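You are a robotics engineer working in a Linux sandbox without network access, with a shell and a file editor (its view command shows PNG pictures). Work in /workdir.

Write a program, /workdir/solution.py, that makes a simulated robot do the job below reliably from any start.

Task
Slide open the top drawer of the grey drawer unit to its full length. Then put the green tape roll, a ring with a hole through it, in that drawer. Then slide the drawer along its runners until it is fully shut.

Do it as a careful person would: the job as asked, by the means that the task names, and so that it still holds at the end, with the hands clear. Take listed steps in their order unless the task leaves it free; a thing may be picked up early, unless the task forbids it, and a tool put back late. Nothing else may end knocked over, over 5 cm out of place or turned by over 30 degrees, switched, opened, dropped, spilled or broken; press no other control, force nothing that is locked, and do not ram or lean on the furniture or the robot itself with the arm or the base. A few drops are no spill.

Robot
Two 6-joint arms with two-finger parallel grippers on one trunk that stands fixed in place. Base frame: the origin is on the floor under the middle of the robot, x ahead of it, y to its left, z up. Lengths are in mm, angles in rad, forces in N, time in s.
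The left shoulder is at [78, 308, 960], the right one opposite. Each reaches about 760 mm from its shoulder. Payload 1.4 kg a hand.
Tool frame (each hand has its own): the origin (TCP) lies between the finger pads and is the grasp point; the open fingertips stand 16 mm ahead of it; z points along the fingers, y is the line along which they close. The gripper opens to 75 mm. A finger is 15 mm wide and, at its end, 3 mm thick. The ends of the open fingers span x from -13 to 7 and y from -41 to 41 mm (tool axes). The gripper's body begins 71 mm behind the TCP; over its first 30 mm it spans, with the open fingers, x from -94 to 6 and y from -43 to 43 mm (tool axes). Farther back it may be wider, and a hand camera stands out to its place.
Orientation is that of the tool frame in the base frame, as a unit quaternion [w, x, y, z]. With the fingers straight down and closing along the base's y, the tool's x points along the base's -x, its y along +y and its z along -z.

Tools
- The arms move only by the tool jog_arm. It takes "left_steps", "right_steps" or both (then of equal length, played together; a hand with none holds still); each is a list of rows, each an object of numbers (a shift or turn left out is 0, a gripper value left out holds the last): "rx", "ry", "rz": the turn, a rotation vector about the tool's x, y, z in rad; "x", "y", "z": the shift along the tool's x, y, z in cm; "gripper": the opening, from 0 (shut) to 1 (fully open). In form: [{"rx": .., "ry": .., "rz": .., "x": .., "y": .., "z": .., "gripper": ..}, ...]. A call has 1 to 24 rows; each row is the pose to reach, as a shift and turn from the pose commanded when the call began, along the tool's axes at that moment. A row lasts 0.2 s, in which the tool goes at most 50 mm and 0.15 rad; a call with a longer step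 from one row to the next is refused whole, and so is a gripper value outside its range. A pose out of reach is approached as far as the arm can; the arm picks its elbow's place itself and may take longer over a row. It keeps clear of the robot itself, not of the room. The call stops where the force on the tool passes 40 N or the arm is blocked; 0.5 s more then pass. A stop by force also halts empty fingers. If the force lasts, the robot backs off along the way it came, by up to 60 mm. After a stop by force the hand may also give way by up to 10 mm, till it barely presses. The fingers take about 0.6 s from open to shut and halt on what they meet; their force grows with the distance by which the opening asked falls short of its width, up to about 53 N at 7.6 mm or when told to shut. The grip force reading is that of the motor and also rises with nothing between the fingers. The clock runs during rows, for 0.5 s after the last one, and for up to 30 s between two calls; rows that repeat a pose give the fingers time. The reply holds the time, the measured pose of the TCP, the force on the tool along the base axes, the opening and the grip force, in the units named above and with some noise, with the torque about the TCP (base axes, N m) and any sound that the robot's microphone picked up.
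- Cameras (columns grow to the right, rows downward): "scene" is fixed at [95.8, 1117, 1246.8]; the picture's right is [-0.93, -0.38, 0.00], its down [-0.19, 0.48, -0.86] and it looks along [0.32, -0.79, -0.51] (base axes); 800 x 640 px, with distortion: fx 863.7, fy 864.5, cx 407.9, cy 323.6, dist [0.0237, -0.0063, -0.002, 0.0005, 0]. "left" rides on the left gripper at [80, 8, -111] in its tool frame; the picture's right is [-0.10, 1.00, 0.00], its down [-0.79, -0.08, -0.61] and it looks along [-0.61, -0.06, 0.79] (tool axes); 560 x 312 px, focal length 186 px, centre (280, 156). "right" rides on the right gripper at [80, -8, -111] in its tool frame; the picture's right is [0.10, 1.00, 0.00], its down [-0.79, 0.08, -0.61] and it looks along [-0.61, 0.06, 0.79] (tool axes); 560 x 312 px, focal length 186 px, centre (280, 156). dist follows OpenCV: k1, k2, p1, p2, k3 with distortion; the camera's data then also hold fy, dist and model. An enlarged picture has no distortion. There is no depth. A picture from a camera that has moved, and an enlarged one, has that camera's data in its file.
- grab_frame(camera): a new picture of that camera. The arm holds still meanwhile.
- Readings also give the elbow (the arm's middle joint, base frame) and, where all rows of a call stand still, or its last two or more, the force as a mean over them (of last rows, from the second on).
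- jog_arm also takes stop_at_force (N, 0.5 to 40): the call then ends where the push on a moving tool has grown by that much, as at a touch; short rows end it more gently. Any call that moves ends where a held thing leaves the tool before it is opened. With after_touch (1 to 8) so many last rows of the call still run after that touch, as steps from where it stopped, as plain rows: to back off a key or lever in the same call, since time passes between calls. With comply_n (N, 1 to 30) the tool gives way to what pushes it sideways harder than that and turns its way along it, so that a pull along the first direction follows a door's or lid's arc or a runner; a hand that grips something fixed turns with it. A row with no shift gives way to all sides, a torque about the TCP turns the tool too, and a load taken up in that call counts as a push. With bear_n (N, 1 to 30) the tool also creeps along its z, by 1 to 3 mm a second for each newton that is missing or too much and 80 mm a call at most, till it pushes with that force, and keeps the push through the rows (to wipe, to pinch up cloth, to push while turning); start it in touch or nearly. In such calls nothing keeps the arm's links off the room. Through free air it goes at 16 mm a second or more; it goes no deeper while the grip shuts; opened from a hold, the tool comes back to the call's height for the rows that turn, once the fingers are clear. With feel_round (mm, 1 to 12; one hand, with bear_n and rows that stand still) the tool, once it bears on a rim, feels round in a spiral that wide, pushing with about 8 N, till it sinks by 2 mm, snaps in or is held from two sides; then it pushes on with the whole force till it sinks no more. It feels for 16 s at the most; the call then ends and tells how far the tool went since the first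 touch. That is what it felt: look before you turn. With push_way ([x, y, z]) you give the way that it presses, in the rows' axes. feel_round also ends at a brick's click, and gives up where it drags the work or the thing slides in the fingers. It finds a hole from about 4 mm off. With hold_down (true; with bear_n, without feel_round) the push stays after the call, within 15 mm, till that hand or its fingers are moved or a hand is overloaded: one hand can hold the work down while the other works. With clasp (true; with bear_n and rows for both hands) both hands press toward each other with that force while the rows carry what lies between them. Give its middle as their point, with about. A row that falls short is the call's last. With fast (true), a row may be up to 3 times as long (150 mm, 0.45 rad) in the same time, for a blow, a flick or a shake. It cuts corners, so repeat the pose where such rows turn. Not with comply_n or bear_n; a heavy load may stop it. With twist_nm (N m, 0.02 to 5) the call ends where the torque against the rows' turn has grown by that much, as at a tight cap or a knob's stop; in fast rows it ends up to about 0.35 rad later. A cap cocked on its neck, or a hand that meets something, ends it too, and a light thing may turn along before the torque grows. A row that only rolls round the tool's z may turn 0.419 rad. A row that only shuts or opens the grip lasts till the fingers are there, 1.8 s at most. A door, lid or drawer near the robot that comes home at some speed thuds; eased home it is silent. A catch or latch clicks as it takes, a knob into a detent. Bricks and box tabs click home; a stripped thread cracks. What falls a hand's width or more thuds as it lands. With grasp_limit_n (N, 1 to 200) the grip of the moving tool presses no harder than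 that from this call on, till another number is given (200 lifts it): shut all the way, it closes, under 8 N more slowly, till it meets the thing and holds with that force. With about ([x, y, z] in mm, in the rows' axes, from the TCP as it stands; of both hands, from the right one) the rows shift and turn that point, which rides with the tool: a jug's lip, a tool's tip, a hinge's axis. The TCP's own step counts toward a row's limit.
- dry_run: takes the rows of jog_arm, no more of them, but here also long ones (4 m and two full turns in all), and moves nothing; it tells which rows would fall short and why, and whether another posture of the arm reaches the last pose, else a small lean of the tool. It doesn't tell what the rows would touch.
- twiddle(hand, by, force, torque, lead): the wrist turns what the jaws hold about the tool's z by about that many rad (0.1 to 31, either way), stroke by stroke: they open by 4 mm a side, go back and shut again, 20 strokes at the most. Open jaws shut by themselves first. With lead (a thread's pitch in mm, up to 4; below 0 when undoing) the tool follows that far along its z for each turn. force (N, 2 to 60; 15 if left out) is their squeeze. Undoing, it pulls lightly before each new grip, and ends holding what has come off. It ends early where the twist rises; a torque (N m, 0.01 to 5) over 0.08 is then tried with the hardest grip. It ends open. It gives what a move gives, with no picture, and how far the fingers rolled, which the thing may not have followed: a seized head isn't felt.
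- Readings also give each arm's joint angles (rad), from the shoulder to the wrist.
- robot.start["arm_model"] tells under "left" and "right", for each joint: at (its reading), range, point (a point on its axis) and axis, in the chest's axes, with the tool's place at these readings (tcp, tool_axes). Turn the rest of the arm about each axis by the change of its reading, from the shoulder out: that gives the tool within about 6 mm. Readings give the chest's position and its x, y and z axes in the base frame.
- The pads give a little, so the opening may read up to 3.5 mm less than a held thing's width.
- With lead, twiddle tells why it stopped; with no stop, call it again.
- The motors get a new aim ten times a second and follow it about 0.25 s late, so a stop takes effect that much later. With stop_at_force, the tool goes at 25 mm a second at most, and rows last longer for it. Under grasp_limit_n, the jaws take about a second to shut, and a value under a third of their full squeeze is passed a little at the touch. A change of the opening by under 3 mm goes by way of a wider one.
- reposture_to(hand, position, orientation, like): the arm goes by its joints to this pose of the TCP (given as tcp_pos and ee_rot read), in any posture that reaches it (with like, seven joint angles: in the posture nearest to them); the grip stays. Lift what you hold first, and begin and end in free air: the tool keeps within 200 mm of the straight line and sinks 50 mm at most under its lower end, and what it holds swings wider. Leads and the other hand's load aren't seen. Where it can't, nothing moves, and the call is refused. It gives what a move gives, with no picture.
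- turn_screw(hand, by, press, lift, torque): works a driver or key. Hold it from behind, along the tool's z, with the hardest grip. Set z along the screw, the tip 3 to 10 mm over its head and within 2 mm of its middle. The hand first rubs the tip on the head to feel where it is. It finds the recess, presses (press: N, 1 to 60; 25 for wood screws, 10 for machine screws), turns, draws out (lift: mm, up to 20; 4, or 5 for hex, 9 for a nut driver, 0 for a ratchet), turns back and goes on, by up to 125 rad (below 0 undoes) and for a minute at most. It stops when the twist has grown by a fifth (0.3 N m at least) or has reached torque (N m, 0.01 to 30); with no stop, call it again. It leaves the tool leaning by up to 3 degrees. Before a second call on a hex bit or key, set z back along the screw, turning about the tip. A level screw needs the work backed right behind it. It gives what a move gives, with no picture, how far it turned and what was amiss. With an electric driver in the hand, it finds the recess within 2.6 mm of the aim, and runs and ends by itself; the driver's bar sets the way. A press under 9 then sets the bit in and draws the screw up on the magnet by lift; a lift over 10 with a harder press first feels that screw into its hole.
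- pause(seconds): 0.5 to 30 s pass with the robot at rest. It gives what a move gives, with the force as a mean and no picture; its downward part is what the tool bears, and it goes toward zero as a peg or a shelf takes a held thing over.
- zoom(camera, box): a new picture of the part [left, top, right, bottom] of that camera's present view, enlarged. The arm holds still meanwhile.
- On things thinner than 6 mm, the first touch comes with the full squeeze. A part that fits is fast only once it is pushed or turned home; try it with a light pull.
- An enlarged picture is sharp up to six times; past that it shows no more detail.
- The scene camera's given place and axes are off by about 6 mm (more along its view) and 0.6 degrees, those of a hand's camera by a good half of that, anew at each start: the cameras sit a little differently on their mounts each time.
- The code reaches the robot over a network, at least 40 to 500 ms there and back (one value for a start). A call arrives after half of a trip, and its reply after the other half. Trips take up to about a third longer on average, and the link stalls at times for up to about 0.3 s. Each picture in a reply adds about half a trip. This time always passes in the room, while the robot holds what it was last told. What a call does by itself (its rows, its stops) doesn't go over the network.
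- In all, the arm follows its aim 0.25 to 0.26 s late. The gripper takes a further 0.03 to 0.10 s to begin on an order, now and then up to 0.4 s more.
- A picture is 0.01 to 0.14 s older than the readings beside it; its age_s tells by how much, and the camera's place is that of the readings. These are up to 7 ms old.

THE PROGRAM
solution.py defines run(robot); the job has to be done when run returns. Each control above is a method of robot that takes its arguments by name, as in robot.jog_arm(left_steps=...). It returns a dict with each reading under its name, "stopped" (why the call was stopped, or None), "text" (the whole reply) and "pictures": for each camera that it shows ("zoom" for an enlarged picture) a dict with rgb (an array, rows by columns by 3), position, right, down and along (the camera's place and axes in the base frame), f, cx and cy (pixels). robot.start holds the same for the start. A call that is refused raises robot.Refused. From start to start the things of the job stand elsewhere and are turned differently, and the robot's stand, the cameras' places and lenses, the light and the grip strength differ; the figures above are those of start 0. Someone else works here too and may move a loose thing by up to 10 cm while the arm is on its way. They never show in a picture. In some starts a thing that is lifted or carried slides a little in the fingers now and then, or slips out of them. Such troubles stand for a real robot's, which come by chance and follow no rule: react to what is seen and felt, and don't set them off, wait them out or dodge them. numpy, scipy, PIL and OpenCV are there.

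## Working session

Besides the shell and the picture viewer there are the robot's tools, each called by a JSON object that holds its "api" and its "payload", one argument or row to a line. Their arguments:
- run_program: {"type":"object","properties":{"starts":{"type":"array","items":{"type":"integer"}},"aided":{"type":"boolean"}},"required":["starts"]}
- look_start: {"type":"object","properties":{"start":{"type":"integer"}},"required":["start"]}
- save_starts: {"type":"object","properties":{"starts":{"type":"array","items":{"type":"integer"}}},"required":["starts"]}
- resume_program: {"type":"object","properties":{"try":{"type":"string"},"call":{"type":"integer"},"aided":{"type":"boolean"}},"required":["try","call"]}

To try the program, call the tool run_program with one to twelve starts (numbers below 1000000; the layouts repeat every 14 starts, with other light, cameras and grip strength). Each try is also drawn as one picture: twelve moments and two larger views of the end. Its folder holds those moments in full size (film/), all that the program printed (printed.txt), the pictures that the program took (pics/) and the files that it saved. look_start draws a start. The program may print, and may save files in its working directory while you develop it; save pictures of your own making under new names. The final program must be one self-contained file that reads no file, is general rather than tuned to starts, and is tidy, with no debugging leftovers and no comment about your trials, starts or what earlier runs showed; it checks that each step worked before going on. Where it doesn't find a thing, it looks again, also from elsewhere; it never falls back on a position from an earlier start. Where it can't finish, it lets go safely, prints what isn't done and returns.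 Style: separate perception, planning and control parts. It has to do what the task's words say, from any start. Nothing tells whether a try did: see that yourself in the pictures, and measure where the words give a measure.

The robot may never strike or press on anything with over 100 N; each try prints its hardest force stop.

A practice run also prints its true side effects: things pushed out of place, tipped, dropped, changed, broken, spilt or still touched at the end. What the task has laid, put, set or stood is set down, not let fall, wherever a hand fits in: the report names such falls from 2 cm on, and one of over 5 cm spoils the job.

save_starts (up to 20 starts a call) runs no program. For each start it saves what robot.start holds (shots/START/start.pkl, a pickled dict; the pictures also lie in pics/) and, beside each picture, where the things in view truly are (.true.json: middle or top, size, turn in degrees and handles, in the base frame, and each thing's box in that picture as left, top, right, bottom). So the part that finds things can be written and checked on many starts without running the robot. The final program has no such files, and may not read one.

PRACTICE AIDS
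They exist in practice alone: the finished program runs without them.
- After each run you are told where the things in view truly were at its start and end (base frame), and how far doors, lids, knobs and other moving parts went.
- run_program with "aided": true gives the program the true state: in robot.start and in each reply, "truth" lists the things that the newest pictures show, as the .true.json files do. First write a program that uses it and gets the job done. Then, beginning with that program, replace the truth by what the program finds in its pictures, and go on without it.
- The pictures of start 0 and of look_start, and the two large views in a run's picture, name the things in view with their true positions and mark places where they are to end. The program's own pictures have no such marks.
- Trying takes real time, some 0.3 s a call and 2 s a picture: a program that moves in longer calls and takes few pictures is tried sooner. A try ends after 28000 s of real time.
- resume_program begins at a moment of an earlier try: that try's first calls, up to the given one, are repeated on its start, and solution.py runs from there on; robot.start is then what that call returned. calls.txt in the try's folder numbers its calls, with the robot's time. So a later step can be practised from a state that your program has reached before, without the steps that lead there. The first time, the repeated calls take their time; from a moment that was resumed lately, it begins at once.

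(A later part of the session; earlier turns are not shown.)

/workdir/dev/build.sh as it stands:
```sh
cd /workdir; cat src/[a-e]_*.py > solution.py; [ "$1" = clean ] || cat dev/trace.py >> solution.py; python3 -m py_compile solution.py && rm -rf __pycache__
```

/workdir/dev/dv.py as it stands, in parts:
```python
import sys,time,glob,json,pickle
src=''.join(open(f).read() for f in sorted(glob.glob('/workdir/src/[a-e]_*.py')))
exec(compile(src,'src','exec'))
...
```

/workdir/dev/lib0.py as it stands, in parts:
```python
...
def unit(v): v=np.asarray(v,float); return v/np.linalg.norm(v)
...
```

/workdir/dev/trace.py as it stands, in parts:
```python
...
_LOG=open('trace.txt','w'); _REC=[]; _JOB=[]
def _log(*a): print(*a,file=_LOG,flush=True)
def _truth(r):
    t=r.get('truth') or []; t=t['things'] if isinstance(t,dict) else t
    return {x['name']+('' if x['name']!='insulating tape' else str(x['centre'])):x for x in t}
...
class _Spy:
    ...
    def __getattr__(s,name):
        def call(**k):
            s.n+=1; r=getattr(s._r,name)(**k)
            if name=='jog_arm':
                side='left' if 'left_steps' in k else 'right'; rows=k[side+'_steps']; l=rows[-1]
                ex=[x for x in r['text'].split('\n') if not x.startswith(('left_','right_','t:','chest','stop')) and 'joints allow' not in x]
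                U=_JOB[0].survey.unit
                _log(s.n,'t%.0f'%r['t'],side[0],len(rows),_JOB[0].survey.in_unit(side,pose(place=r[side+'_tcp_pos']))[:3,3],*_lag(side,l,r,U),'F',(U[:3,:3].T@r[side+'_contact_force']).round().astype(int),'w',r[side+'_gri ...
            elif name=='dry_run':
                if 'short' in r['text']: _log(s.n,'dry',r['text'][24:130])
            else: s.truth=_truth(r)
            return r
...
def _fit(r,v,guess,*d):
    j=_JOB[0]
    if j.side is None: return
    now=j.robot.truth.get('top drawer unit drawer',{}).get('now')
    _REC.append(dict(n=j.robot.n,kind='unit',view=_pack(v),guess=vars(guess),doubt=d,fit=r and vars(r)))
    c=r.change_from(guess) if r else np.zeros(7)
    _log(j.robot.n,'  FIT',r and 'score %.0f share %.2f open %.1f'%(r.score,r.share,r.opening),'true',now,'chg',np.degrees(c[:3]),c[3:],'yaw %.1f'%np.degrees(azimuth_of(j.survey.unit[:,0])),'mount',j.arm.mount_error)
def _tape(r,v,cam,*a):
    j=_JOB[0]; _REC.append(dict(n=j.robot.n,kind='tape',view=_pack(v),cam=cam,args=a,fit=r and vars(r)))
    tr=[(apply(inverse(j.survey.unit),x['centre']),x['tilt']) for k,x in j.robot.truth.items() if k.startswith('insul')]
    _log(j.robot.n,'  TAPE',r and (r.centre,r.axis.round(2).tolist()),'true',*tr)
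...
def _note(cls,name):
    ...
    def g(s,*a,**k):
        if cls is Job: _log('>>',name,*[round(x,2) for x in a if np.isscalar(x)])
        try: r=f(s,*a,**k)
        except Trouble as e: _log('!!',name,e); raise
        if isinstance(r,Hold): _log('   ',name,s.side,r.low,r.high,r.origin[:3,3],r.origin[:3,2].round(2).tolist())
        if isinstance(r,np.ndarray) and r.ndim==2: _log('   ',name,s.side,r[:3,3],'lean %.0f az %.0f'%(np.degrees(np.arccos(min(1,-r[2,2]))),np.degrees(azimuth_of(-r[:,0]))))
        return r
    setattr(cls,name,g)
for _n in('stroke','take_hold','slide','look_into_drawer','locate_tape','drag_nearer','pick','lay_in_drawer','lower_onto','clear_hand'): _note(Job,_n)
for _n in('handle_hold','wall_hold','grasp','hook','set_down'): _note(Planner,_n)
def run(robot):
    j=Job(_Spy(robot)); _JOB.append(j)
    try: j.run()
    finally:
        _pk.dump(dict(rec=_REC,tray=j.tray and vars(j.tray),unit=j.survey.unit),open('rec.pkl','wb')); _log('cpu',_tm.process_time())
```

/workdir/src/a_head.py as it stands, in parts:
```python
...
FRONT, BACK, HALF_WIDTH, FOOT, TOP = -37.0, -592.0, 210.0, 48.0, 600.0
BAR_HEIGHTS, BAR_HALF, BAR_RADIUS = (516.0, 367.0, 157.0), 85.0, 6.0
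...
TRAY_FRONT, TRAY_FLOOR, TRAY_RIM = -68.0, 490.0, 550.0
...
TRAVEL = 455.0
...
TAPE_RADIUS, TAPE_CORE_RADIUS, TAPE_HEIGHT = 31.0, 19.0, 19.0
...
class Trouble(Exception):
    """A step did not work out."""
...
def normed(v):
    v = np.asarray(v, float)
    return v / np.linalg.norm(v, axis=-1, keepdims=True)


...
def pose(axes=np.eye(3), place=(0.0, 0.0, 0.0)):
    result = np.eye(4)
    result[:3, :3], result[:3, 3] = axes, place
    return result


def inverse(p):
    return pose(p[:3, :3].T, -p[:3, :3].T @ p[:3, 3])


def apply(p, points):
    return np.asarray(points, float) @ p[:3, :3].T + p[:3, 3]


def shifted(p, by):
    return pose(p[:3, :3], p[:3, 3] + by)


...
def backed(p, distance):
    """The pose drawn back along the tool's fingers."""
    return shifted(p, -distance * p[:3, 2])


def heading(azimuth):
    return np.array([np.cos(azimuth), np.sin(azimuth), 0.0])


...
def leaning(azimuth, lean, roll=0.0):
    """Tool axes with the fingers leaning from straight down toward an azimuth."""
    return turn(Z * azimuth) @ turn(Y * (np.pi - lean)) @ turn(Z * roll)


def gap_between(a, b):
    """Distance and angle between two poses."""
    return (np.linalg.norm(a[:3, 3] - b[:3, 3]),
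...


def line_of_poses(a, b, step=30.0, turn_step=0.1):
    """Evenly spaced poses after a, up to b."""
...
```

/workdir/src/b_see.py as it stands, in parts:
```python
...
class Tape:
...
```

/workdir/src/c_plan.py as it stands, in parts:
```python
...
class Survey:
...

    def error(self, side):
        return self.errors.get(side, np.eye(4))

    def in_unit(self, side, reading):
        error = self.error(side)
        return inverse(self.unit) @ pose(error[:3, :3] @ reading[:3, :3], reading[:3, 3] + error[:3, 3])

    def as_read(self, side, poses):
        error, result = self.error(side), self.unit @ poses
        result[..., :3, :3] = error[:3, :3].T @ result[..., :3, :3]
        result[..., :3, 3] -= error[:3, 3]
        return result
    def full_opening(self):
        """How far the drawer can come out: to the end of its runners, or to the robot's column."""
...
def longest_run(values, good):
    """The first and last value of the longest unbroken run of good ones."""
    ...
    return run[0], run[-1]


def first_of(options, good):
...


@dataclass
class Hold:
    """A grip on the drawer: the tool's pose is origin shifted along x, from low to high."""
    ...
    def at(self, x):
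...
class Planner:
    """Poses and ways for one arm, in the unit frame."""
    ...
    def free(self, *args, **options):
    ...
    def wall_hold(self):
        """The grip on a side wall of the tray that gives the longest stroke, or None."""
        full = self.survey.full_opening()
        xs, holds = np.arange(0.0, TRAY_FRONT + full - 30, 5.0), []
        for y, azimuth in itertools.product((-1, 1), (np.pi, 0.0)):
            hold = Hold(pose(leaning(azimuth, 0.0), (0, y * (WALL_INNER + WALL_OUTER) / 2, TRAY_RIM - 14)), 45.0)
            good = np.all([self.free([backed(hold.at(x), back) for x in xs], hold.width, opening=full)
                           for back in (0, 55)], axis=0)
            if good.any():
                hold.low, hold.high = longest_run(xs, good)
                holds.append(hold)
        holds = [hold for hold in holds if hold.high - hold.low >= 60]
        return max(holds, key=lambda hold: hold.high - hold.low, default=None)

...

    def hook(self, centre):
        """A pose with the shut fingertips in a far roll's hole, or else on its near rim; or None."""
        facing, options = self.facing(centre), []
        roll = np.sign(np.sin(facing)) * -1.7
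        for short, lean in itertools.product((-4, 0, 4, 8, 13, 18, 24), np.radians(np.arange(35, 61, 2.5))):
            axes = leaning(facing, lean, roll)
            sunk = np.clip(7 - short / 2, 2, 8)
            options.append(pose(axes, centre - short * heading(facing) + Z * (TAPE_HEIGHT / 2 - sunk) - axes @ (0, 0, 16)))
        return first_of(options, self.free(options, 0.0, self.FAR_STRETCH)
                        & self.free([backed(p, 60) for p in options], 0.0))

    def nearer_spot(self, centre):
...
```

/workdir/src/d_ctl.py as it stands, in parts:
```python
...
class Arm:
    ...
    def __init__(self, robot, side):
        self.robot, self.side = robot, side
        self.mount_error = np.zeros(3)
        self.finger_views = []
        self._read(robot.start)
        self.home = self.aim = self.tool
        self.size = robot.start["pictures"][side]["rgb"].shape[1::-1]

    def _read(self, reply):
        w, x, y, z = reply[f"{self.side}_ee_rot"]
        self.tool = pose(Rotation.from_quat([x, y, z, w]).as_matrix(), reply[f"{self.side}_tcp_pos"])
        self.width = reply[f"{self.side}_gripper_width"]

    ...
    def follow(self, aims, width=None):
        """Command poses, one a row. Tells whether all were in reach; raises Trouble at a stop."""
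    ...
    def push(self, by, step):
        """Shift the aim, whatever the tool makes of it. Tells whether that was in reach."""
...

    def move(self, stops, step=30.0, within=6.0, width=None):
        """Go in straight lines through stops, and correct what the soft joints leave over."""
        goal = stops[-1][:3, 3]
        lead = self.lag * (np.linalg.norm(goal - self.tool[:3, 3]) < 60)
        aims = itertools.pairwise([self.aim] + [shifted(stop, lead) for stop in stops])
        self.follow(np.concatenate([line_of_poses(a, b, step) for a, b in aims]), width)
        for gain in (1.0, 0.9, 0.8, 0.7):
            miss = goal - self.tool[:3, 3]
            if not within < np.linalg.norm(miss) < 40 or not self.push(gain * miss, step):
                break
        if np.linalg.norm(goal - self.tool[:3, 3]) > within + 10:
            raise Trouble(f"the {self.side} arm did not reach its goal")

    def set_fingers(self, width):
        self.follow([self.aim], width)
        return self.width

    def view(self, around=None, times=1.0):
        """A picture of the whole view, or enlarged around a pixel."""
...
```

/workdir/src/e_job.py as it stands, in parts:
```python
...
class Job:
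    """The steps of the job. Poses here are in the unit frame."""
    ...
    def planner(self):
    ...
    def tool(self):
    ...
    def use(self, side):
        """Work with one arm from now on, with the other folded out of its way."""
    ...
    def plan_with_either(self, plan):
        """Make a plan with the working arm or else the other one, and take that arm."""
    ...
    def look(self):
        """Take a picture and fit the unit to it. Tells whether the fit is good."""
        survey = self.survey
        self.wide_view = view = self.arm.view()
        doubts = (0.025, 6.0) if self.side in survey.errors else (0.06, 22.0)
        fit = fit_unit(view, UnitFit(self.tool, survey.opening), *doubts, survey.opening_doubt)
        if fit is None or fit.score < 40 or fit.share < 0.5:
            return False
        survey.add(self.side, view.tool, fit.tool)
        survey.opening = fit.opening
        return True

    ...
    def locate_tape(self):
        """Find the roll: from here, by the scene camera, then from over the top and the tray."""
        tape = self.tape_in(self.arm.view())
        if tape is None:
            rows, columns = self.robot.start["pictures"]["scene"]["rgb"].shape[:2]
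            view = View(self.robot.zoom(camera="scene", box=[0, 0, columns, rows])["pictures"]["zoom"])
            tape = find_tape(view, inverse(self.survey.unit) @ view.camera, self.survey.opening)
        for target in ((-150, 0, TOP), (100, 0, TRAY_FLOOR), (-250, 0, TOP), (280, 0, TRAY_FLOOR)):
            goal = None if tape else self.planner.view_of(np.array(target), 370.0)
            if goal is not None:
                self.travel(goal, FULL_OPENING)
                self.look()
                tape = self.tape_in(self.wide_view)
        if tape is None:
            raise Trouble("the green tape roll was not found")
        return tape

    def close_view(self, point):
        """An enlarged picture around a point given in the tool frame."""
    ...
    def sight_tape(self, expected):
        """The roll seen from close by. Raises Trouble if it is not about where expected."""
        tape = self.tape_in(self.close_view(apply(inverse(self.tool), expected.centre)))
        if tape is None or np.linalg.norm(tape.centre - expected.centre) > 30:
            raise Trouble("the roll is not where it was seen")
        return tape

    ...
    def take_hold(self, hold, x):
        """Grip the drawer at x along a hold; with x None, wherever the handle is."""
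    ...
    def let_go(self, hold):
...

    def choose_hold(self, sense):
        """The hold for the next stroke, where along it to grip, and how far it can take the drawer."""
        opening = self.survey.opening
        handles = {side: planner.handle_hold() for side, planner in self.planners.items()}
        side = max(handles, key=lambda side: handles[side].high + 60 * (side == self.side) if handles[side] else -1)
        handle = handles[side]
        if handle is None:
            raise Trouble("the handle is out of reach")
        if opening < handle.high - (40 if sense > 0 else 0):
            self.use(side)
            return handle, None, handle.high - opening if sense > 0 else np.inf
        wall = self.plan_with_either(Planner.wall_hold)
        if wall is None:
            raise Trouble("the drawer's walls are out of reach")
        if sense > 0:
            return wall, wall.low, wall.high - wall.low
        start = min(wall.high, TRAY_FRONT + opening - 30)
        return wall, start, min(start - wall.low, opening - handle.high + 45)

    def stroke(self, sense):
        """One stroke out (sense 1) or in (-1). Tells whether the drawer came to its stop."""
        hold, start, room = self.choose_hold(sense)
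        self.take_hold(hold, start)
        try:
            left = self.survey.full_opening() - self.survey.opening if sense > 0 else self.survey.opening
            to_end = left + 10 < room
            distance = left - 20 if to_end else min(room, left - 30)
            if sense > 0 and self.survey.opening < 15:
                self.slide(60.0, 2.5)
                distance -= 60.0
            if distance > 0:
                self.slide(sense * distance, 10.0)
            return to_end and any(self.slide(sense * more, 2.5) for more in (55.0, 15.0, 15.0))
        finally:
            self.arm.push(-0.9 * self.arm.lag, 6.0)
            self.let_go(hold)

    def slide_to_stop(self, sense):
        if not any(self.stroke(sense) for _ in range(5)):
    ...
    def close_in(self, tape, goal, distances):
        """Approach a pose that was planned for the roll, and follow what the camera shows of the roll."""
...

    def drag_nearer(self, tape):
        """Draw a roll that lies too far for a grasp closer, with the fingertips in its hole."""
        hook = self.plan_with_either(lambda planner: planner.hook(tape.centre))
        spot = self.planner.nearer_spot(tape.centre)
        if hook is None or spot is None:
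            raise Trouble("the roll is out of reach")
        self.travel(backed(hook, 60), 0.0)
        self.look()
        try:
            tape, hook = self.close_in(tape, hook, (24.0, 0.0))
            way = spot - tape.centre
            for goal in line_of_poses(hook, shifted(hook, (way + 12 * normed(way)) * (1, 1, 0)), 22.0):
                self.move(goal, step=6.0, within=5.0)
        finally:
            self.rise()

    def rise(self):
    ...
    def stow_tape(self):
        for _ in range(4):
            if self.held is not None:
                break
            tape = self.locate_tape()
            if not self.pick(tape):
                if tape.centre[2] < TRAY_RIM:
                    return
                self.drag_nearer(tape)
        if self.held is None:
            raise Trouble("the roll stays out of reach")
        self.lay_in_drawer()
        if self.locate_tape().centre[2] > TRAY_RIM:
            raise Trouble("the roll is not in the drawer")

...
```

```bash
cd /workdir && sed -n 1,215p runs/009_start7/trace.txt | cut -c1-200 | sed -e 's/  */ /g; s/\[ /[/g' | tail -n +38
```

```text
 wall_hold right 70.0 335.0 [0. 172. 536.] [-0.0, 0.0, -1.0]
>> take_hold 70.0
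32 t65 r 8 [67.3 171.6 594.6] lag [2.7 0.4 -3.6] [-0.3 0.5 0.2] F [5 0 4] w 44.9 
33 FIT score 74 share 0.75 open 378.1 true 371.9 chg [-0.2 0.5 0.1] [-2.5 -0.6 -3.4 0. ] yaw -179.8 mount [1.7 1.9 0.5]
34 t67 r 3 [70.6 171.9 563.6] lag [2.1 0.5 -3.2] [-0.2 0.2 0.3] F [6 1 5] w 44.9 
35 t68 r 4 [72. 171.8 537.6] lag [0.1 0.8 -4.7] [-0.3 -0.1 0.2] F [7 2 6] w 44.9 
36 t70 r 1 [70.9 172. 536.7] lag [1.2 0.6 -3.8] [-0.4 0.2 0.3] F [-1 0 0] w 11.7 
>> slide 34.96 10.0
37 t71 r 4 [86.1 170.9 536.4] lag [21. 1.6 -3.5] [-0.3 3.4 0.4] F [-6 -2 -1] w 11.7 
>> slide 55.0 2.5
38 t77 r 23 [135.3 170.4 535.8] lag [26.8 2.2 -2.9] [-0.3 4.5 0.5] F [-7 -1 1] w 11.7 
>> slide 15.0 2.5
39 t78 r 6 [138.6 170.2 534.9] lag [38.5 2.4 -2. ] [-0.3 6.7 0.6] F [-8 -1 0] w 11.7 
40 t80 r 6 [133.9 171.3 536.4] lag [8.5 -0.9 -1.7] [-0.3 2. 0.4] F [4 1 3] w 11.8 
41 t82 r 1 [139.2 172. 537.4] lag [3.2 -1.6 -2.7] [-0.4 0.7 0.4] F [3 1 3] w 45.0 
42 t83 r 4 [144.4 172.7 580.8] lag [-2. -2.4 3.9] [-0.5 -0.2 0. ] F [-3 -1 -4] w 45.0 
>> look_into_drawer 0.55
44 t87 r 16 [210.5 53.5 718.9] lag [-2.7 -2.2 3.8] [0.8 -0.3 -0.2] F [-2 -2 -2] w 0.0 
45 FIT score 141 share 0.71 open 437.1 true 433.0 chg [-0.3 0.2 -0.5] [6.6 1.8 -1.7 -8.7] yaw -179.9 mount [1.7 1.9 0.5]
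>> look_into_drawer 0.25
47 t91 r 5 [93.9 48.8 725. ] lag [-1.6 2.6 -2.4] [-0.3 0.4 -0.2] F [8 5 3] w 0.0 
48 FIT score 149 share 0.76 open 438.2 true 433.0 chg [-0.3 0. 0.3] [1.2 -1.4 0.1 1.1] yaw -179.9 mount [1.7 1.9 0.5]
>> locate_tape
49 TAPE (array([-183.8, 26.3, 608.9]), [0.03, 0.01, 1.0]) true (array([-181.7, 29.1, 609. ]), 0) (array([19.2, -57.1, 500. ]), 0)
>> pick
>> drag_nearer
 hook right [-174.9 29.4 619. ] lean 57 az 105
51 t100 r 24 [-80.8 43.8 676.1] lag [3.6 3.2 -8.7] [0.5 0.1 0.5] F [0 0 2] w 0.0 
52 t102 r 7 [-126.1 46.9 653.6] lag [-0.9 -0.8 -2.4] [-0.6 -0.1 0.3] F [5 1 4] w 0.0 
53 FIT score 62 share 0.72 open 434.2 true 433.0 chg [-0.3 -2.6 1. ] [-1.6 2.8 6.2 0. ] yaw -179.9 mount [1.7 1.9 0.5]
54 TAPE (array([-185.9, 24.1, 609.3]), [0.04, -0.01, 1.0]) true (array([-181.6, 29.8, 609. ]), 0)
55 t106 r 6 [-160.7 34.1 636.2] lag [1.9 -1. -6.3] [0.5 -0.1 0.2] F [12 4 9] w 0.0 
56 t106 r 1 [-158.1 33.8 631.5] lag [2.1 -0.9 -5.5] [0.1 -0.2 0.2] F [4 1 4] w 0.0 
57 TAPE (array([-186.9, 24.1, 610.4]), [0.02, -0.02, 1.0]) true (array([-181.6, 29.8, 609. ]), 0)
58 t108 r 3 [-183.9 25.2 630.9] lag [8. 1.2 -15.9] [2. -0.3 0.1] F [6 2 5] w 0.0 
59 t109 r 2 [-183.4 25.1 630.4] lag [13.5 3.3 -25.8] [3.4 -0.3 0.2] F [9 2 9] w 0.0 
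60 t111 r 2 [-182.5 25.6 629.4] lag [17.5 4.7 -33.7] [4.7 -0.4 0.3] F [10 3 10] w 0.0 
61 t112 r 2 [-182.8 26.3 629.8] lag [21.4 5.4 -41.2] [5.8 -0.5 0.4] F [-3 0 2] w 0.0 
62 t113 r 1 [-183.1 26.7 628.6] lag [25.1 5.6 -46.5] [6.6 -0.6 0.2] F [9 3 12] w 0.0 
63 t114 r 5 [-165. 30.2 628. ] lag [30. 8.1 -54. ] [9.6 -0.8 0.2] F [-6 -2 0] w 0.0 
64 t115 r 2 [-164.3 31.5 627.3] lag [34.2 9.3 -60.9] [10. -0.7 0.1] F [-3 -1 4] w 0.0 
65 t116 r 2 [-163.2 32. 626.8] lag [36.9 9.9 -66.5] [10.5 -0.7 0.1] F [-2 0 6] w 0.0 
66 t117 r 1 [-162. 31.6 626.2] lag [38.1 10.8 -70.9] [11.3 -0.9 0.2] F [3 1 10] w 0.0 
67 t118 r 1 [-162.2 32. 625.9] lag [39.7 11.2 -74.6] [11.9 -1. 0.2] F [3 0 10] w 0.0 
68 t120 r 4 [-150.6 35.1 633.7] lag [48. 14.3 -87.8] [15.8 -1.2 1.7] F [-2 0 -1] w 0.0 stopped in row 4 (right hand): the arm was blocked (hand on something outside); the commanded pose is now
69 t122 r 8 [-103.4 49.4 654.7] lag [-6.3 -0.7 16.9] [-3. 0.3 -0.3] F [-4 -1 -5] w 0.0 
70 t124 r 2 [-111.9 48.5 675.8] lag [-4. -0.3 12.7] [-1.9 0.2 -0.2] F [-4 -2 -7] w 0.0 
!! drag_nearer the right arm stopped in row 4 (right hand): the arm was blocked (hand on something outside); the commanded pose is now the measured one
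>> locate_tape
71 TAPE (array([-180.7, 28. , 606.8]), [-0.01, 0.0, 1.0]) true (array([-170.6, 29.8, 609. ]), 0)
>> pick
>> drag_nearer
 hook right [-172.5 30.8 618. ] lean 52 az 105
73 t126 r 4 [-120.2 47.7 646.5] lag [-11.3 -1.7 20.7] [-3.1 -0.2 -0.4] F [3 1 -3] w 0.0 
74 t127 r 1 [-128.9 46.3 655.1] lag [-9.9 -1.6 20.2] [-2.9 -0.1 -0.4] F [1 0 -3] w 0.0 
75 FIT score 73 share 0.78 open 434.2 true 432.9 chg [-0.3 -0.1 0.2] [0.9 -1.6 -1.3 0. ] yaw -179.8 mount [1.7 1.9 0.5]
76 TAPE (array([-175.1, 24.8, 608.6]), [0.05, -0.01, 1.0]) true (array([-170.3, 29.6, 609. ]), 0)
77 t130 r 4 [-157.3 33.7 651.5] lag [-1.5 -1.4 3.1] [-1.5 -0.4 -0.3] F [12 3 8] w 0.0 
78 t132 r 3 [-152.4 33.3 638.6] lag [2. -0.9 -1. ] [-1.3 -0.5 -0.3] F [-3 0 1] w 0.0 
79 t133 r 1 [-149.9 33.8 634.2] lag [2.6 -0.9 -0.3] [-1.3 -0.4 -0.2] F [0 0 1] w 0.0 
80 TAPE (array([-174.1, 22.1, 608.1]), [0.04, -0.01, 1.0]) true (array([-170.3, 29.6, 609. ]), 0)
81 t134 r 3 [-170.8 23.2 629.8] lag [7.6 0.9 -10.8] [0.8 -0.3 -0.2] F [10 3 7] w 0.0 
82 t136 r 2 [-172.2 22.1 629.3] lag [13.9 3.7 -20.8] [2.3 -0.5 -0.2] F [11 4 11] w 0.0 
83 t137 r 2 [-171.7 23.1 629.2] lag [19.1 5.3 -29.7] [3.8 -0.5 -0.2] F [-2 -1 3] w 0.0 
84 t138 r 2 [-170.5 23.5 628.7] lag [22.5 6.4 -37.1] [4.8 -0.6 -0.1] F [-1 1 4] w 0.0 
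85 t139 r 1 [-170.1 23. 627.8] lag [25.4 7.9 -42.8] [5.9 -0.7 -0. ] F [4 1 10] w 0.0 
86 t140 r 5 [-155.7 29.8 627.2] lag [32.2 10.8 -50.6] [9.2 -1. -0.4] F [-6 -2 0] w 0.0 
87 t142 r 2 [-151.5 31.3 626.6] lag [34.8 12.2 -57.9] [10.2 -1. -0.3] F [-6 -2 2] w 0.0 
88 t143 r 2 [-151.4 31.3 625.8] lag [37.1 13.5 -63.7] [10.3 -1.2 -0.3] F [4 1 10] w 0.0 
89 t144 r 1 [-152.3 31.3 625.4] lag [40. 14.6 -68.5] [10.9 -1.5 -0.2] F [5 1 10] w 0.0 
90 t144 r 1 [-151.9 31.3 625.1] lag [42. 15.6 -72.5] [11.5 -1.5 -0.2] F [3 0 10] w 0.0 
91 t146 r 4 [-140.5 37.3 632.6] lag [50.6 18.7 -85.7] [15.9 -1.9 -0.3] F [-1 0 -1] w 0.0 stopped in row 4 (right hand): the arm was blocked (hand on something outside); the commanded pose is now
92 t149 r 8 [-94.6 51.7 658.1] lag [-6.3 -0.8 16. ] [-2.9 0.4 -0.2] F [-4 -2 -4] w 0.0 
93 t150 r 2 [-103. 51. 677.7] lag [-4.3 -1. 12.4] [-1.9 0.4 -0.1] F [-2 -1 -3] w 0.0 
!! drag_nearer the right arm stopped in row 4 (right hand): the arm was blocked (hand on something outside); the commanded pose is now the measured one
>> locate_tape
94 TAPE (array([-164.8, 27.8, 607.2]), [0.03, -0.01, 1.0]) true (array([-158.3, 31.6, 609. ]), 0)
>> pick
>> drag_nearer
 hook right [-158.4 30.1 620.5] lean 43 az 104
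96 t153 r 5 [-121.6 44.5 670.2] lag [-2.9 -1.8 7. ] [-1.3 0.1 -0.2] F [4 1 3] w 0.0 
97 FIT score 78 share 0.82 open 434.2 true 432.9 chg [-0.3 -0.8 -0.6] [-3. 2.5 0.9 0. ] yaw -179.9 mount [1.7 1.9 0.5]
98 TAPE (array([-160.4, 26.9, 610.4]), [0.04, -0.02, 1.0]) true (array([-158.5, 32.1, 609. ]), 0)
99 t156 r 5 [-141.1 34.4 647.4] lag [-0.5 -1.6 1. ] [-1.2 0.1 -0.3] F [8 3 4] w 0.0 
100 t157 r 1 [-137.4 35.3 639.2] lag [-1.8 -2.2 3.3] [-1.8 0.2 -0.3] F [0 1 0] w 0.0 
101 t158 r 1 [-137.3 34.8 639.1] lag [-3.1 -2.2 5.4] [-1.8 0.2 -0.3] F [5 1 2] w 0.0 
102 t159 r 1 [-139.1 34.6 641. ] lag [-2.4 -2.1 5.3] [-1.6 0.1 -0.2] F [11 3 7] w 0.0 
103 TAPE (array([-163.1, 27.4, 608.9]), [0.03, -0.01, 1.0]) true (array([-158.5, 32.1, 609. ]), 0)
104 t161 r 4 [-159.6 28.7 627.6] lag [0.6 -1.1 -0.1] [-0.9 0.1 -0.1] F [14 3 6] w 0.0 
105 t162 r 1 [-160.3 28.5 627.6] lag [4.2 0.1 -5.5] [-0.2 0.1 -0.2] F [1 0 2] w 0.0 
106 t163 r 1 [-161.1 28. 627.7] lag [8.3 1.7 -10.5] [1. -0. -0.1] F [-5 -1 -2] w 0.0 
107 t164 r 1 [-161.9 27.7 627.5] lag [12.6 3.4 -14.7] [2.3 0.1 -0.1] F [-6 -1 -1] w 0.0 
108 t164 r 1 [-161.1 27.8 627.6] lag [15.5 4.7 -18.6] [3.5 -0.1 -0.1] F [-11 -2 -6] w 0.0 
109 t166 r 5 [-142.2 35.6 627.4] lag [20. 7.3 -23.8] [4.5 -0.1 -0.3] F [-7 -3 0] w 0.0 
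110 t167 r 2 [-140.1 36.4 626.6] lag [22.5 9.1 -28.2] [5.3 -0.4 -0.3] F [-5 -2 0] w 0.0 
111 t168 r 1 [-139.6 37.3 626.3] lag [24.2 9.8 -31.9] [5.5 -0.7 -0.3] F [-4 -2 1] w 0.0 
112 t170 r 4 [-123.4 45.3 625.8] lag [28.9 11.1 -35.6] [7. -0.7 -0.2] F [-5 -2 0] w 0.0 
113 t171 r 2 [-121.1 46.1 625.6] lag [31.3 11.7 -39. ] [7.7 -0.7 -0.2] F [-5 -2 1] w 0.0 
114 t172 r 4 [-102.9 54.2 625.3] lag [34.6 12.7 -42.1] [8.4 -0.7 -0.3] F [-3 -2 1] w 0.0 
115 t176 r 13 [-68.8 64.9 669.8] lag [-5.5 -0.5 13.7] [-2.8 0.1 -0.2] F [-6 -1 -4] w 0.0 
116 t177 r 2 [-72.4 64.2 681.1] lag [-7.4 -0.3 16.1] [-2.7 0.1 -0.3] F [-4 0 -5] w 0.0 
>> locate_tape
117 TAPE (array([-94.3, 56.3, 611.2]), [0.08, -0.03, 1.0]) true (array([-91.4, 58.9, 609. ]), 0)
>> pick
 grasp right [-88.9 58.2 623. ] lean 30 az -161
119 t182 r 18 [-64.6 70.2 699.3] lag [1.3 -0.7 0.4] [0. -1. -0.4] F [3 2 2] w 75.1 
120 t182 r 1 [-57.5 68.9 686.1] lag [3. 0.1 -2. ] [0. -0.8 -0.1] F [-2 0 0] w 75.1 
121 FIT score 80 share 0.73 open 434.2 true 432.9 chg [0.8 1.9 -0.2] [1. -2.4 -2.3 0. ] yaw -179.8 mount [1.9 1.9 0.7]
122 TAPE (array([-93.7, 53.3, 609.1]), [0.03, 0.01, 1.0]) true (array([-91.4, 58.8, 609. ]), 0)
123 t186 r 6 [-70.7 61. 643.1] lag [-1.3 -1.2 -0. ] [-0.2 -1. 0.2] F [8 3 4] w 75.1 
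124 t187 r 1 [-75.8 58.6 644.9] lag [-0.5 0. 0.2] [-0.2 -1. 0.2] F [12 4 5] w 75.1 
125 TAPE (array([-95. , 54.7, 609.4]), [0.02, 0.01, 1.0]) true (array([-91.4, 58.8, 609. ]), 0)
126 t188 r 4 [-89.2 56.9 621.5] lag [-0.9 -0.3 -0.1] [-0.2 -1. -0.1] F [10 4 5] w 75.1 
127 TAPE (array([-95.4, 54.7, 609.8]), [0.01, 0.01, 1.0]) true (array([-91.4, 58.8, 609. ]), 0)
128 t190 r 1 [-91.3 56.3 621.9] lag [1.2 0.3 -0.5] [-0.2 -0.7 -0.1] F [-1 0 1] w 61.0 
129 t192 r 4 [-83.9 58.8 623.1] lag [-6.1 -2.2 14.3] [-0.3 -1.9 -0.1] F [-7 -3 -5] w 61.0 
130 t194 r 4 [-91.2 56.3 640.2] lag [-6.2 -2.2 12. ] [-0.1 -2.2 -0.2] F [3 1 0] w 61.0 
131 HELD (array([0.6, 0.9, 12.4]), [-0.47, -0.01, -0.88]) guess [-0.1 0. 13.5] [-0.47, -0.0, -0.88]
>> lay_in_drawer
 set_down right [100.1 74.7 511.5] lean 30 az -161
132 t199 r 18 [107.8 78.5 538.6] lag [-7.8 -3.7 -2.1] [0.1 -2.4 0.1] F [2 1 4] w 61.0 
133 t200 r 1 [96.1 72.2 536.8] lag [-3.8 -1.2 -2.4] [0.2 -1.4 0. ] F [2 1 2] w 61.0 
134 HELD (array([-1.3, 1. , 14.7]), [-0.46, -0.02, -0.89]) guess [0.6 0.9 12.4] [-0.47, -0.01, -0.88]
135 FIT score 77 share 0.73 open 434.2 true 432.9 chg [0.1 0.7 0.4] [3.4 3.9 -0.5 0. ] yaw -179.8 mount [1.9 1.9 0.7]
136 t202 r 2 [100.2 75.9 526.8] lag [-3.9 -2.4 -2.6] [0.2 -1.5 0.3] F [3 1 3] w 61.0 
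>> lower_onto 490.0
137 t204 r 4 [102.4 76.4 511. ] lag [-6.1 -2.9 -3. ] [0.1 -2. 0.3] F [1 0 3] w 61.0 
138 t205 r 1 [100.7 75.7 511.5] lag [-4.4 -2.2 -3.5] [0.1 -1.8 0.3] F [1 0 2] w 74.8 
139 t207 r 8 [131.1 88. 570.8] lag [-9.1 -4.9 4.7] [0.2 -3. 0.4] F [-2 0 -5] w 74.8 
>> locate_tape
140 TAPE (array([87.1, 70.1, 490.6]), [0.1, 0.03, 0.99]) true (array([95. , 77.4, 500. ]), 0) (array([19.6, -56.4, 500. ]), 0)
>> stroke -1
 handle_hold right 0.0 150.0 [0. 0. 516.] [-0.64, 0.0, -0.77]
 wall_hold right 70.0 335.0 [0. 172. 536.] [-0.0, 0.0, -1.0]
>> take_hold 335.0
142 t211 r 8 [339.1 174.2 598.9] lag [-4.1 -2.2 -7.9] [-1. -1.5 0.5] F [0 0 3] w 44.6 
143 t212 r 1 [333.1 171.8 591.7] lag [-2.3 -2. -8.6] [-0.9 -1.2 0.5] F [0 -1 2] w 44.6 
144 FIT score 111 share 0.75 open 434.9 true 432.9 chg [2.5 1.5 -0.8] [-7.7 -4.6 9.4 0.6] yaw -179.8 mount [2. 2. 0.5]
145 t215 r 4 [337.6 171.7 565. ] lag [-4.9 -1.7 -9.6] [-0.8 -1.6 -0. ] F [0 -1 3] w 44.6 
146 t216 r 4 [335.7 172.4 535.7] lag [-5.5 -2.1 -9.3] [-0.8 -1.6 -0. ] F [1 -1 2] w 44.6 
147 t218 r 1 [335.8 171.6 535.5] lag [-5.6 -1.3 -9.1] [-0.5 -1.6 0. ] F [1 -2 3] w 12.3 
>> slide -265.0 10.0
148 t223 r 24 [129.5 173.4 534.9] lag [-34.9 -3.1 -8.5] [-1.5 -7.7 0.1] F [11 -1 9] w 12.1 
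149 t224 r 3 [97.6 173.4 535.1] lag [-32.4 -3.1 -8.7] [-1.6 -7.9 0.1] F [11 -1 10] w 12.1 
150 t226 r 6 [99.5 173. 534.8] lag [-5.1 0.1 -0.6] [-1.3 -1.9 0.1] F [-6 -5 1] w 12.2 
151 t228 r 1 [100.3 172.3 534.7] lag [-5.9 0.8 -0.5] [-1.7 -2.1 0.2] F [-1 0 0] w 44.8 
152 t230 r 4 [102.3 175.8 579.4] lag [-8. -2.7 4.8] [-1. -1.9 0.2] F [-4 -1 -4] w 44.8 
>> stroke -1
 handle_hold right 0.0 165.0 [0. 0. 516.] [-0.57, 0.0, -0.82]
 wall_hold right 70.0 335.0 [0. 172. 536.] [-0.0, 0.0, -1.0]
>> take_hold 98.66
154 t232 r 1 [99.9 173.7 591.1] lag [-9.2 -4.4 4.7] [-1.2 -2.3 0.3] F [-2 0 -2] w 44.8 
155 FIT score 94 share 0.60 open 203.5 true 201.9 chg [-0.7 -0.8 -0.2] [3.6 0.2 -5. 6.8] yaw -179.8 mount [2. 2. 0.5]
156 t234 r 2 [94. 170.8 573.4] lag [-4.5 -3.2 -4.7] [-0.3 -1.4 0.2] F [6 2 5] w 44.8 
157 t235 r 1 [94.7 171.8 566.2] lag [-0.6 -2.9 -6.9] [-0.2 -0.8 0.1] F [4 0 4] w 44.8 
158 t236 r 1 [98.3 171.3 563.6] lag [-0.7 -2.2 -6.2] [-0.3 -0.9 0.2] F [0 0 2] w 44.8 
159 t238 r 4 [103.3 172.7 534.3] lag [-5.4 -2.9 -4.5] [-0.3 -1.5 0.1] F [4 1 4] w 44.8 
160 t238 r 1 [96.3 171.9 535.3] lag [-3. -2.8 -3.8] [-0.3 -0.9 0.1] F [3 1 3] w 44.8 
161 t240 r 1 [95.5 172.9 535.6] lag [-2.2 -3.8 -4.1] [-0.7 -0.8 0. ] F [-2 0 0] w 11.9 
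>> slide -28.66 10.0
162 t241 r 3 [88.3 173.3 535.9] lag [-23.7 -4.2 -4.4] [-1.2 -5.1 -0.2] F [10 1 5] w 11.8 
163 t242 r 4 [89.2 173.4 536.2] lag [-3.3 -0.5 -0.7] [-1.1 -1.3 -0.1] F [-10 -4 -5] w 11.9 
164 t244 r 1 [89.7 175. 536. ] lag [-3.8 -2.1 -0.5] [-1.1 -1.3 -0.4] F [-3 -1 -1] w 44.8 
165 t245 r 4 [93.2 176.1 579.5] lag [-7.2 -3.2 6. ] [-1.2 -1.9 -0.2] F [-4 -1 -5] w 44.8 
>> stroke -1
 handle_hold right 0.0 165.0 [0. 0. 516.] [-0.57, 0.0, -0.82]
 wall_hold right 70.0 335.0 [0. 172. 536.] [-0.0, 0.0, -1.0]
>> take_hold 98.26
167 t247 r 1 [98.1 174.5 592.1] lag [-7.1 -5.7 4.9] [-1.1 -2.1 -0.1] F [-4 0 -4] w 44.8 
168 FIT score 97 share 0.61 open 197.2 true 196.2 chg [-0.3 -0.3 -0. ] [-0.4 0.7 -0.5 0.9] yaw -179.8 mount [2. 2. 0.5]
169 t250 r 3 [95.5 169.5 573.3] lag [-4.3 -3.2 -4.4] [-0.8 -1.7 0.2] F [1 1 1] w 44.8 
170 t250 r 1 [98. 170.9 564.3] lag [-4.1 -2.1 -4.6] [-0.7 -1.6 0.1] F [1 1 2] w 44.8 
171 t252 r 4 [99.4 171.8 536.4] lag [-5.3 -1.9 -5. ] [-0.8 -1.8 -0. ] F [4 2 3] w 44.8 
172 t253 r 1 [98.5 172.9 536.4] lag [-4.4 -3. -5. ] [-1.2 -1.6 -0.1] F [3 0 4] w 11.9 
>> slide -28.26 10.0
173 t254 r 3 [87.3 174. 536.7] lag [-21.5 -4.1 -5.3] [-1.1 -5.1 -0.1] F [10 1 8] w 11.9 
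174 t256 r 4 [88.5 173.7 536.9] lag [-3.3 -0.1 -0.7] [-1.1 -1.3 -0.1] F [-7 -2 -3] w 12.0 
175 t257 r 1 [92.4 174.9 535.7] lag [-7.2 -1.4 0.5] [-1.2 -1.7 -0.2] F [-3 -1 -1] w 44.8 
```

```bash
cd /workdir && cat > dev/ed.py <<'E'
import re
A,B,C,D,E,T=['/workdir/'+f for f in('src/a_head.py','src/b_see.py','src/c_plan.py','src/d_ctl.py','src/e_job.py','dev/trace.py')]
def sub(f,a,b):
    s=open(f).read(); assert s.count(a)==1,(f,s.count(a),a); open(f,'w').write(s.replace(a,b))
def fn(f,name,new,indent=4):
    """replace a def (with decorators kept) by new text"""
    s=open(f).read(); p=' '*indent
    m=list(re.finditer(r'^%sdef %s\(.*?(?=^\n+(?:%s| {0,%d})\S|\Z)'%(p,name,p,indent),s,re.S|re.M)); assert len(m)==1,(name,len(m))
    open(f,'w').write(s[:m[0].start()]+new.lstrip('\n')+s[m[0].end():])
E
cd dev && python3 - <<'EOF'
from ed import *
sub(C,'''    def error(self, side):
        return self.errors.get(side, np.eye(4))
''','''    def error(self, side):
        return self.errors.get(side, np.eye(4))

    def doubts(self, side, reading):
        """How far the tool may be turned and shifted from where it is reckoned to be."""
        if side not in self.errors:
            return 0.06, 22.0
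        distance, angle = gap_between(self.sightings[-1][0], reading)
        change = min(1.0, distance / 600 + angle / 3)
        return 0.015 + 0.025 * change, 4.0 + 8.0 * change
''')
fn(C,'handle_hold','''
    def handle_holds(self):
        """Grips on the handle's bar; low and high are the openings between which they can follow it."""
        openings, holds = np.arange(-PAST_SHUT, TRAVEL + 31, 5.0), []
        for lean, roll in itertools.product(np.radians(np.arange(20, 56, 5)), (-np.pi / 2, np.pi / 2)):
            hold = Hold(pose(leaning(np.pi, lean, roll), Z * BAR_HEIGHTS[0]), 38.0)
            margins = np.min([self.margins([backed(hold.at(x), back) for x in openings], hold.width, opening=0.0)
                              for back in (0, 55)], axis=0)
            good = np.where(openings < 0, np.isfinite(margins), margins >= 0)
            if good.any():
                hold.low, hold.high = longest_run(openings, good)
                holds.append(hold)
        return holds
''')
sub(C,'''@dataclass
class Hold:''','''PAST_SHUT = 25.0


@dataclass
class Hold:''')
sub(C,"TRAY_RIM - 14)), 45.0)","TRAY_RIM - 14)), 52.0)")
fn(C,'hook','''
    def hook(self, centre):
        """A pose with the shut fingertips on a far roll, in the mouth of its hole if they get there; or None."""
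        facing, options = self.facing(centre), []
        roll = np.sign(np.sin(facing)) * -1.7
        for short, lean in sorted(itertools.product((0, 3, 6, 10, 15, 20, 24), np.arange(35, 61, 2.5)), key=sum):
            axes = leaning(facing, np.radians(lean), roll)
            options.append(pose(axes, centre - short * heading(facing) + Z * TAPE_HEIGHT / 2 - axes @ (-3, 0, 16)))
        return first_of(options, self.free(options, 0.0, self.FAR_STRETCH)
                        & self.free([backed(p, 60) for p in options], 0.0))
''')
sub(D,'''        self.finger_views = []
''','''        self.usual_lag = np.zeros(3)
        self.finger_views = []
''')
sub(D,'''        self.width = reply[''','''        self.force = np.array(reply[f"{self.side}_contact_force"], float)
        self.width = reply[''')
fn(D,'move','''
    def move(self, stops, step=30.0, within=6.0, width=None):
        """Go in straight lines through stops, and correct what the soft joints leave over."""
        goal = stops[-1][:3, 3]
        lead = self.lag if np.linalg.norm(goal - self.tool[:3, 3]) < 60 else self.usual_lag
        aims = itertools.pairwise([self.aim] + [shifted(stop, lead) for stop in stops])
        self.follow(np.concatenate([line_of_poses(a, b, step) for a, b in aims]), width)
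        for gain in (1.0, 0.9, 0.8, 0.7):
            miss = goal - self.tool[:3, 3]
            wound_up = np.linalg.norm(self.lag - self.usual_lag) > 22
            if np.linalg.norm(miss) <= within or wound_up or not self.push(gain * miss, step):
                break
        self.usual_lag += 0.3 * (self.lag - self.usual_lag)
        if np.linalg.norm(goal - self.tool[:3, 3]) > within + 10:
            raise Trouble(f"the {self.side} arm did not reach its goal")
''')
sub(E,'''        doubts = (0.025, 6.0) if self.side in survey.errors else (0.06, 22.0)
''','''        doubts = survey.doubts(self.side, view.tool)
''')
fn(E,'slide','''
    def slide(self, distance, step, at_once=0.0):
        """Take the held drawer out by a distance, or in. Tells whether it went that far, or stalled."""
        arm, survey, sense = self.arm, self.survey, np.sign(distance)
        way, begun, opening = sense * survey.unit[:3, 0], arm.tool[:3, 3], survey.opening
        survey.opening_doubt, advance = 10.0, max(at_once, 12.0)
        while True:
            try:
                in_reach = arm.push(way * advance, step)
            finally:
                went = (arm.tool[:3, 3] - begun) @ way
                survey.opening = float(np.clip(opening + sense * went, 0, TRAVEL))
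            if arm.width < 5:
                raise Trouble("the drawer slipped from the fingers")
            if went > abs(distance) - 4:
                return True
            if not in_reach or arm.lag @ way > 55 or -arm.force @ way > 24:
                return False
            advance = min(abs(distance) - went, 12.0)
''')
fn(E,'choose_hold','''
    def choose_hold(self, sense):
        """The hold for the next stroke, where along it to grip, and how far it can take the drawer."""
        opening = self.survey.opening
        handles = [(side, hold) for side, planner in self.planners.items() for hold in planner.handle_holds()]
        if not handles:
            raise Trouble("the handle is out of reach")
        options = []
        for side, hold in handles:
            if hold.low <= opening - 10 and opening <= hold.high:
                room = hold.high - opening if sense > 0 else opening - hold.low
                if room > 40 or (sense < 0 and hold.low == -PAST_SHUT):
                    options.append((room + 60 * (side == self.side) + hold.high / 1000, side, hold, room))
        if options:
            _, side, hold, room = max(options, key=lambda option: option[0])
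            self.use(side)
            return hold, None, room
        wall = self.plan_with_either(Planner.wall_hold)
        if wall is None:
            raise Trouble("the drawer's walls are out of reach")
        if sense > 0:
            return wall, wall.low, wall.high - wall.low
        start = min(wall.high, TRAY_FRONT + opening - 30)
        handy = max(handles, key=lambda entry: (-entry[1].low, entry[1].high))[1].high - 25
        return wall, start, min(start - wall.low, opening - handy)
''')
fn(E,'stroke','''
    def stroke(self, sense):
        """One stroke out (sense 1) or in (-1). Tells whether the drawer came to its stop."""
        hold, start, room = self.choose_hold(sense)
        self.take_hold(hold, start)
        survey, begun = self.survey, self.survey.opening
        left = survey.full_opening() - begun if sense > 0 else begun
        to_stop = left + 10 < room
        try:
            if sense > 0 and begun < 15:
                self.slide(20.0, 2.5, at_once=55.0)
            distance = min(room, left - 25) - abs(survey.opening - begun)
            if distance > 5 and not self.slide(sense * distance, 10.0, distance - sense * self.arm.lag @ survey.unit[:3, 0]):
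                return False
            return to_stop and not self.slide(sense * 70.0, 2.5)
        finally:
            self.arm.push(self.arm.usual_lag - self.arm.lag, 6.0)
            self.let_go(hold)
''')
sub(E,'''            raise Trouble("the green tape roll was not found")
        return tape
''','''            raise Trouble("the green tape roll was not found")
        floor = TOP if tape.centre[2] > (TOP + TRAY_RIM) / 2 else TRAY_FLOOR
        return Tape(np.r_[tape.centre[:2], floor + TAPE_HEIGHT / 2], Z)
''')
sub(E,"np.linalg.norm(tape.centre - expected.centre) > 30","np.linalg.norm(tape.centre - expected.centre) > 35")
sub(E,'''            tape, hook = self.close_in(tape, hook, (24.0, 0.0))
            way = spot - tape.centre
            for goal in line_of_poses(hook, shifted(hook, (way + 12 * normed(way)) * (1, 1, 0)), 22.0):
                self.move(goal, step=6.0, within=5.0)
        finally:
            self.rise()
''','''            tape, _ = self.close_in(tape, shifted(hook, Z * 6), (22.0, 0.0))
            way = self.survey.unit[:3, :3] @ (spot - tape.centre) * (1, 1, 0)
            self.arm.push(-Z * press, 4.0)
            self.arm.push(way + 10 * normed(way), 5.0)
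            self.arm.push(Z * press, 6.0)
        finally:
            self.rise()
''')
sub(E,"def drag_nearer(self, tape):","def drag_nearer(self, tape, press):")
sub(E,'''        for _ in range(4):
            if self.held is not None:''','''        for press in (18.0, 24.0, 30.0, 30.0):
            if self.held is not None:''')
sub(E,"self.drag_nearer(tape)","self.drag_nearer(tape, press)")
sub(T,"'handle_hold','wall_hold',","")
sub(T,"""        if isinstance(r,Hold): _log('   ',name,s.side,r.low,r.high,r.origin[:3,3],r.origin[:3,2].round(2).tolist())""",
"""        if name=='choose_hold': _log('   ',s.side,r[0].low,r[0].high,r[0].origin[:3,3],r[0].origin[:3,2].round(2).tolist(),r[1:])""")
sub(T,"('stroke','take_hold',","('stroke','choose_hold','take_hold',")
sub(T,"tr=[(apply(inverse(j.survey.unit),x['centre']),x['tilt'])","tr=[(apply(inverse(_TU[0]),x['centre']),x['tilt'])")
sub(T,"    j=Job(_Spy(robot));","""    t=_truth(robot.start).get('top drawer unit drawer')
    if t: a=normed(t['axis']); _TU.append(pose(np.array([a,np.cross(Z,a),Z]).T,np.array(t['handles'][0])*(1,1,0)))
    j=Job(_Spy(robot));""")
sub(T,"_JOB=[]","_JOB=[]; _TU=[]")
sub(T,"def _log(*a): print(*a,file=_LOG,flush=True)","def _log(*a): print(re.sub(r' +',' ',' '.join(map(str,a))).replace('[ ','[').replace('array',''),file=_LOG,flush=True)")
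sub(T,"dict(n=j.robot.n,kind='unit',","dict(n=j.robot.n,q=j.robot.last[j.side+'_joint angles'],side=j.side,now=now,kind='unit',")
sub(T,"            if name=='jog_arm':\n","            if name=='jog_arm':\n                s.last=r\n")
sub(T,"unit=j.survey.unit)","unit=j.survey.unit,true=_TU,model=robot.start['arm_model'])")
EOF
cd .. && sh dev/build.sh
```

```text
(no output)
```

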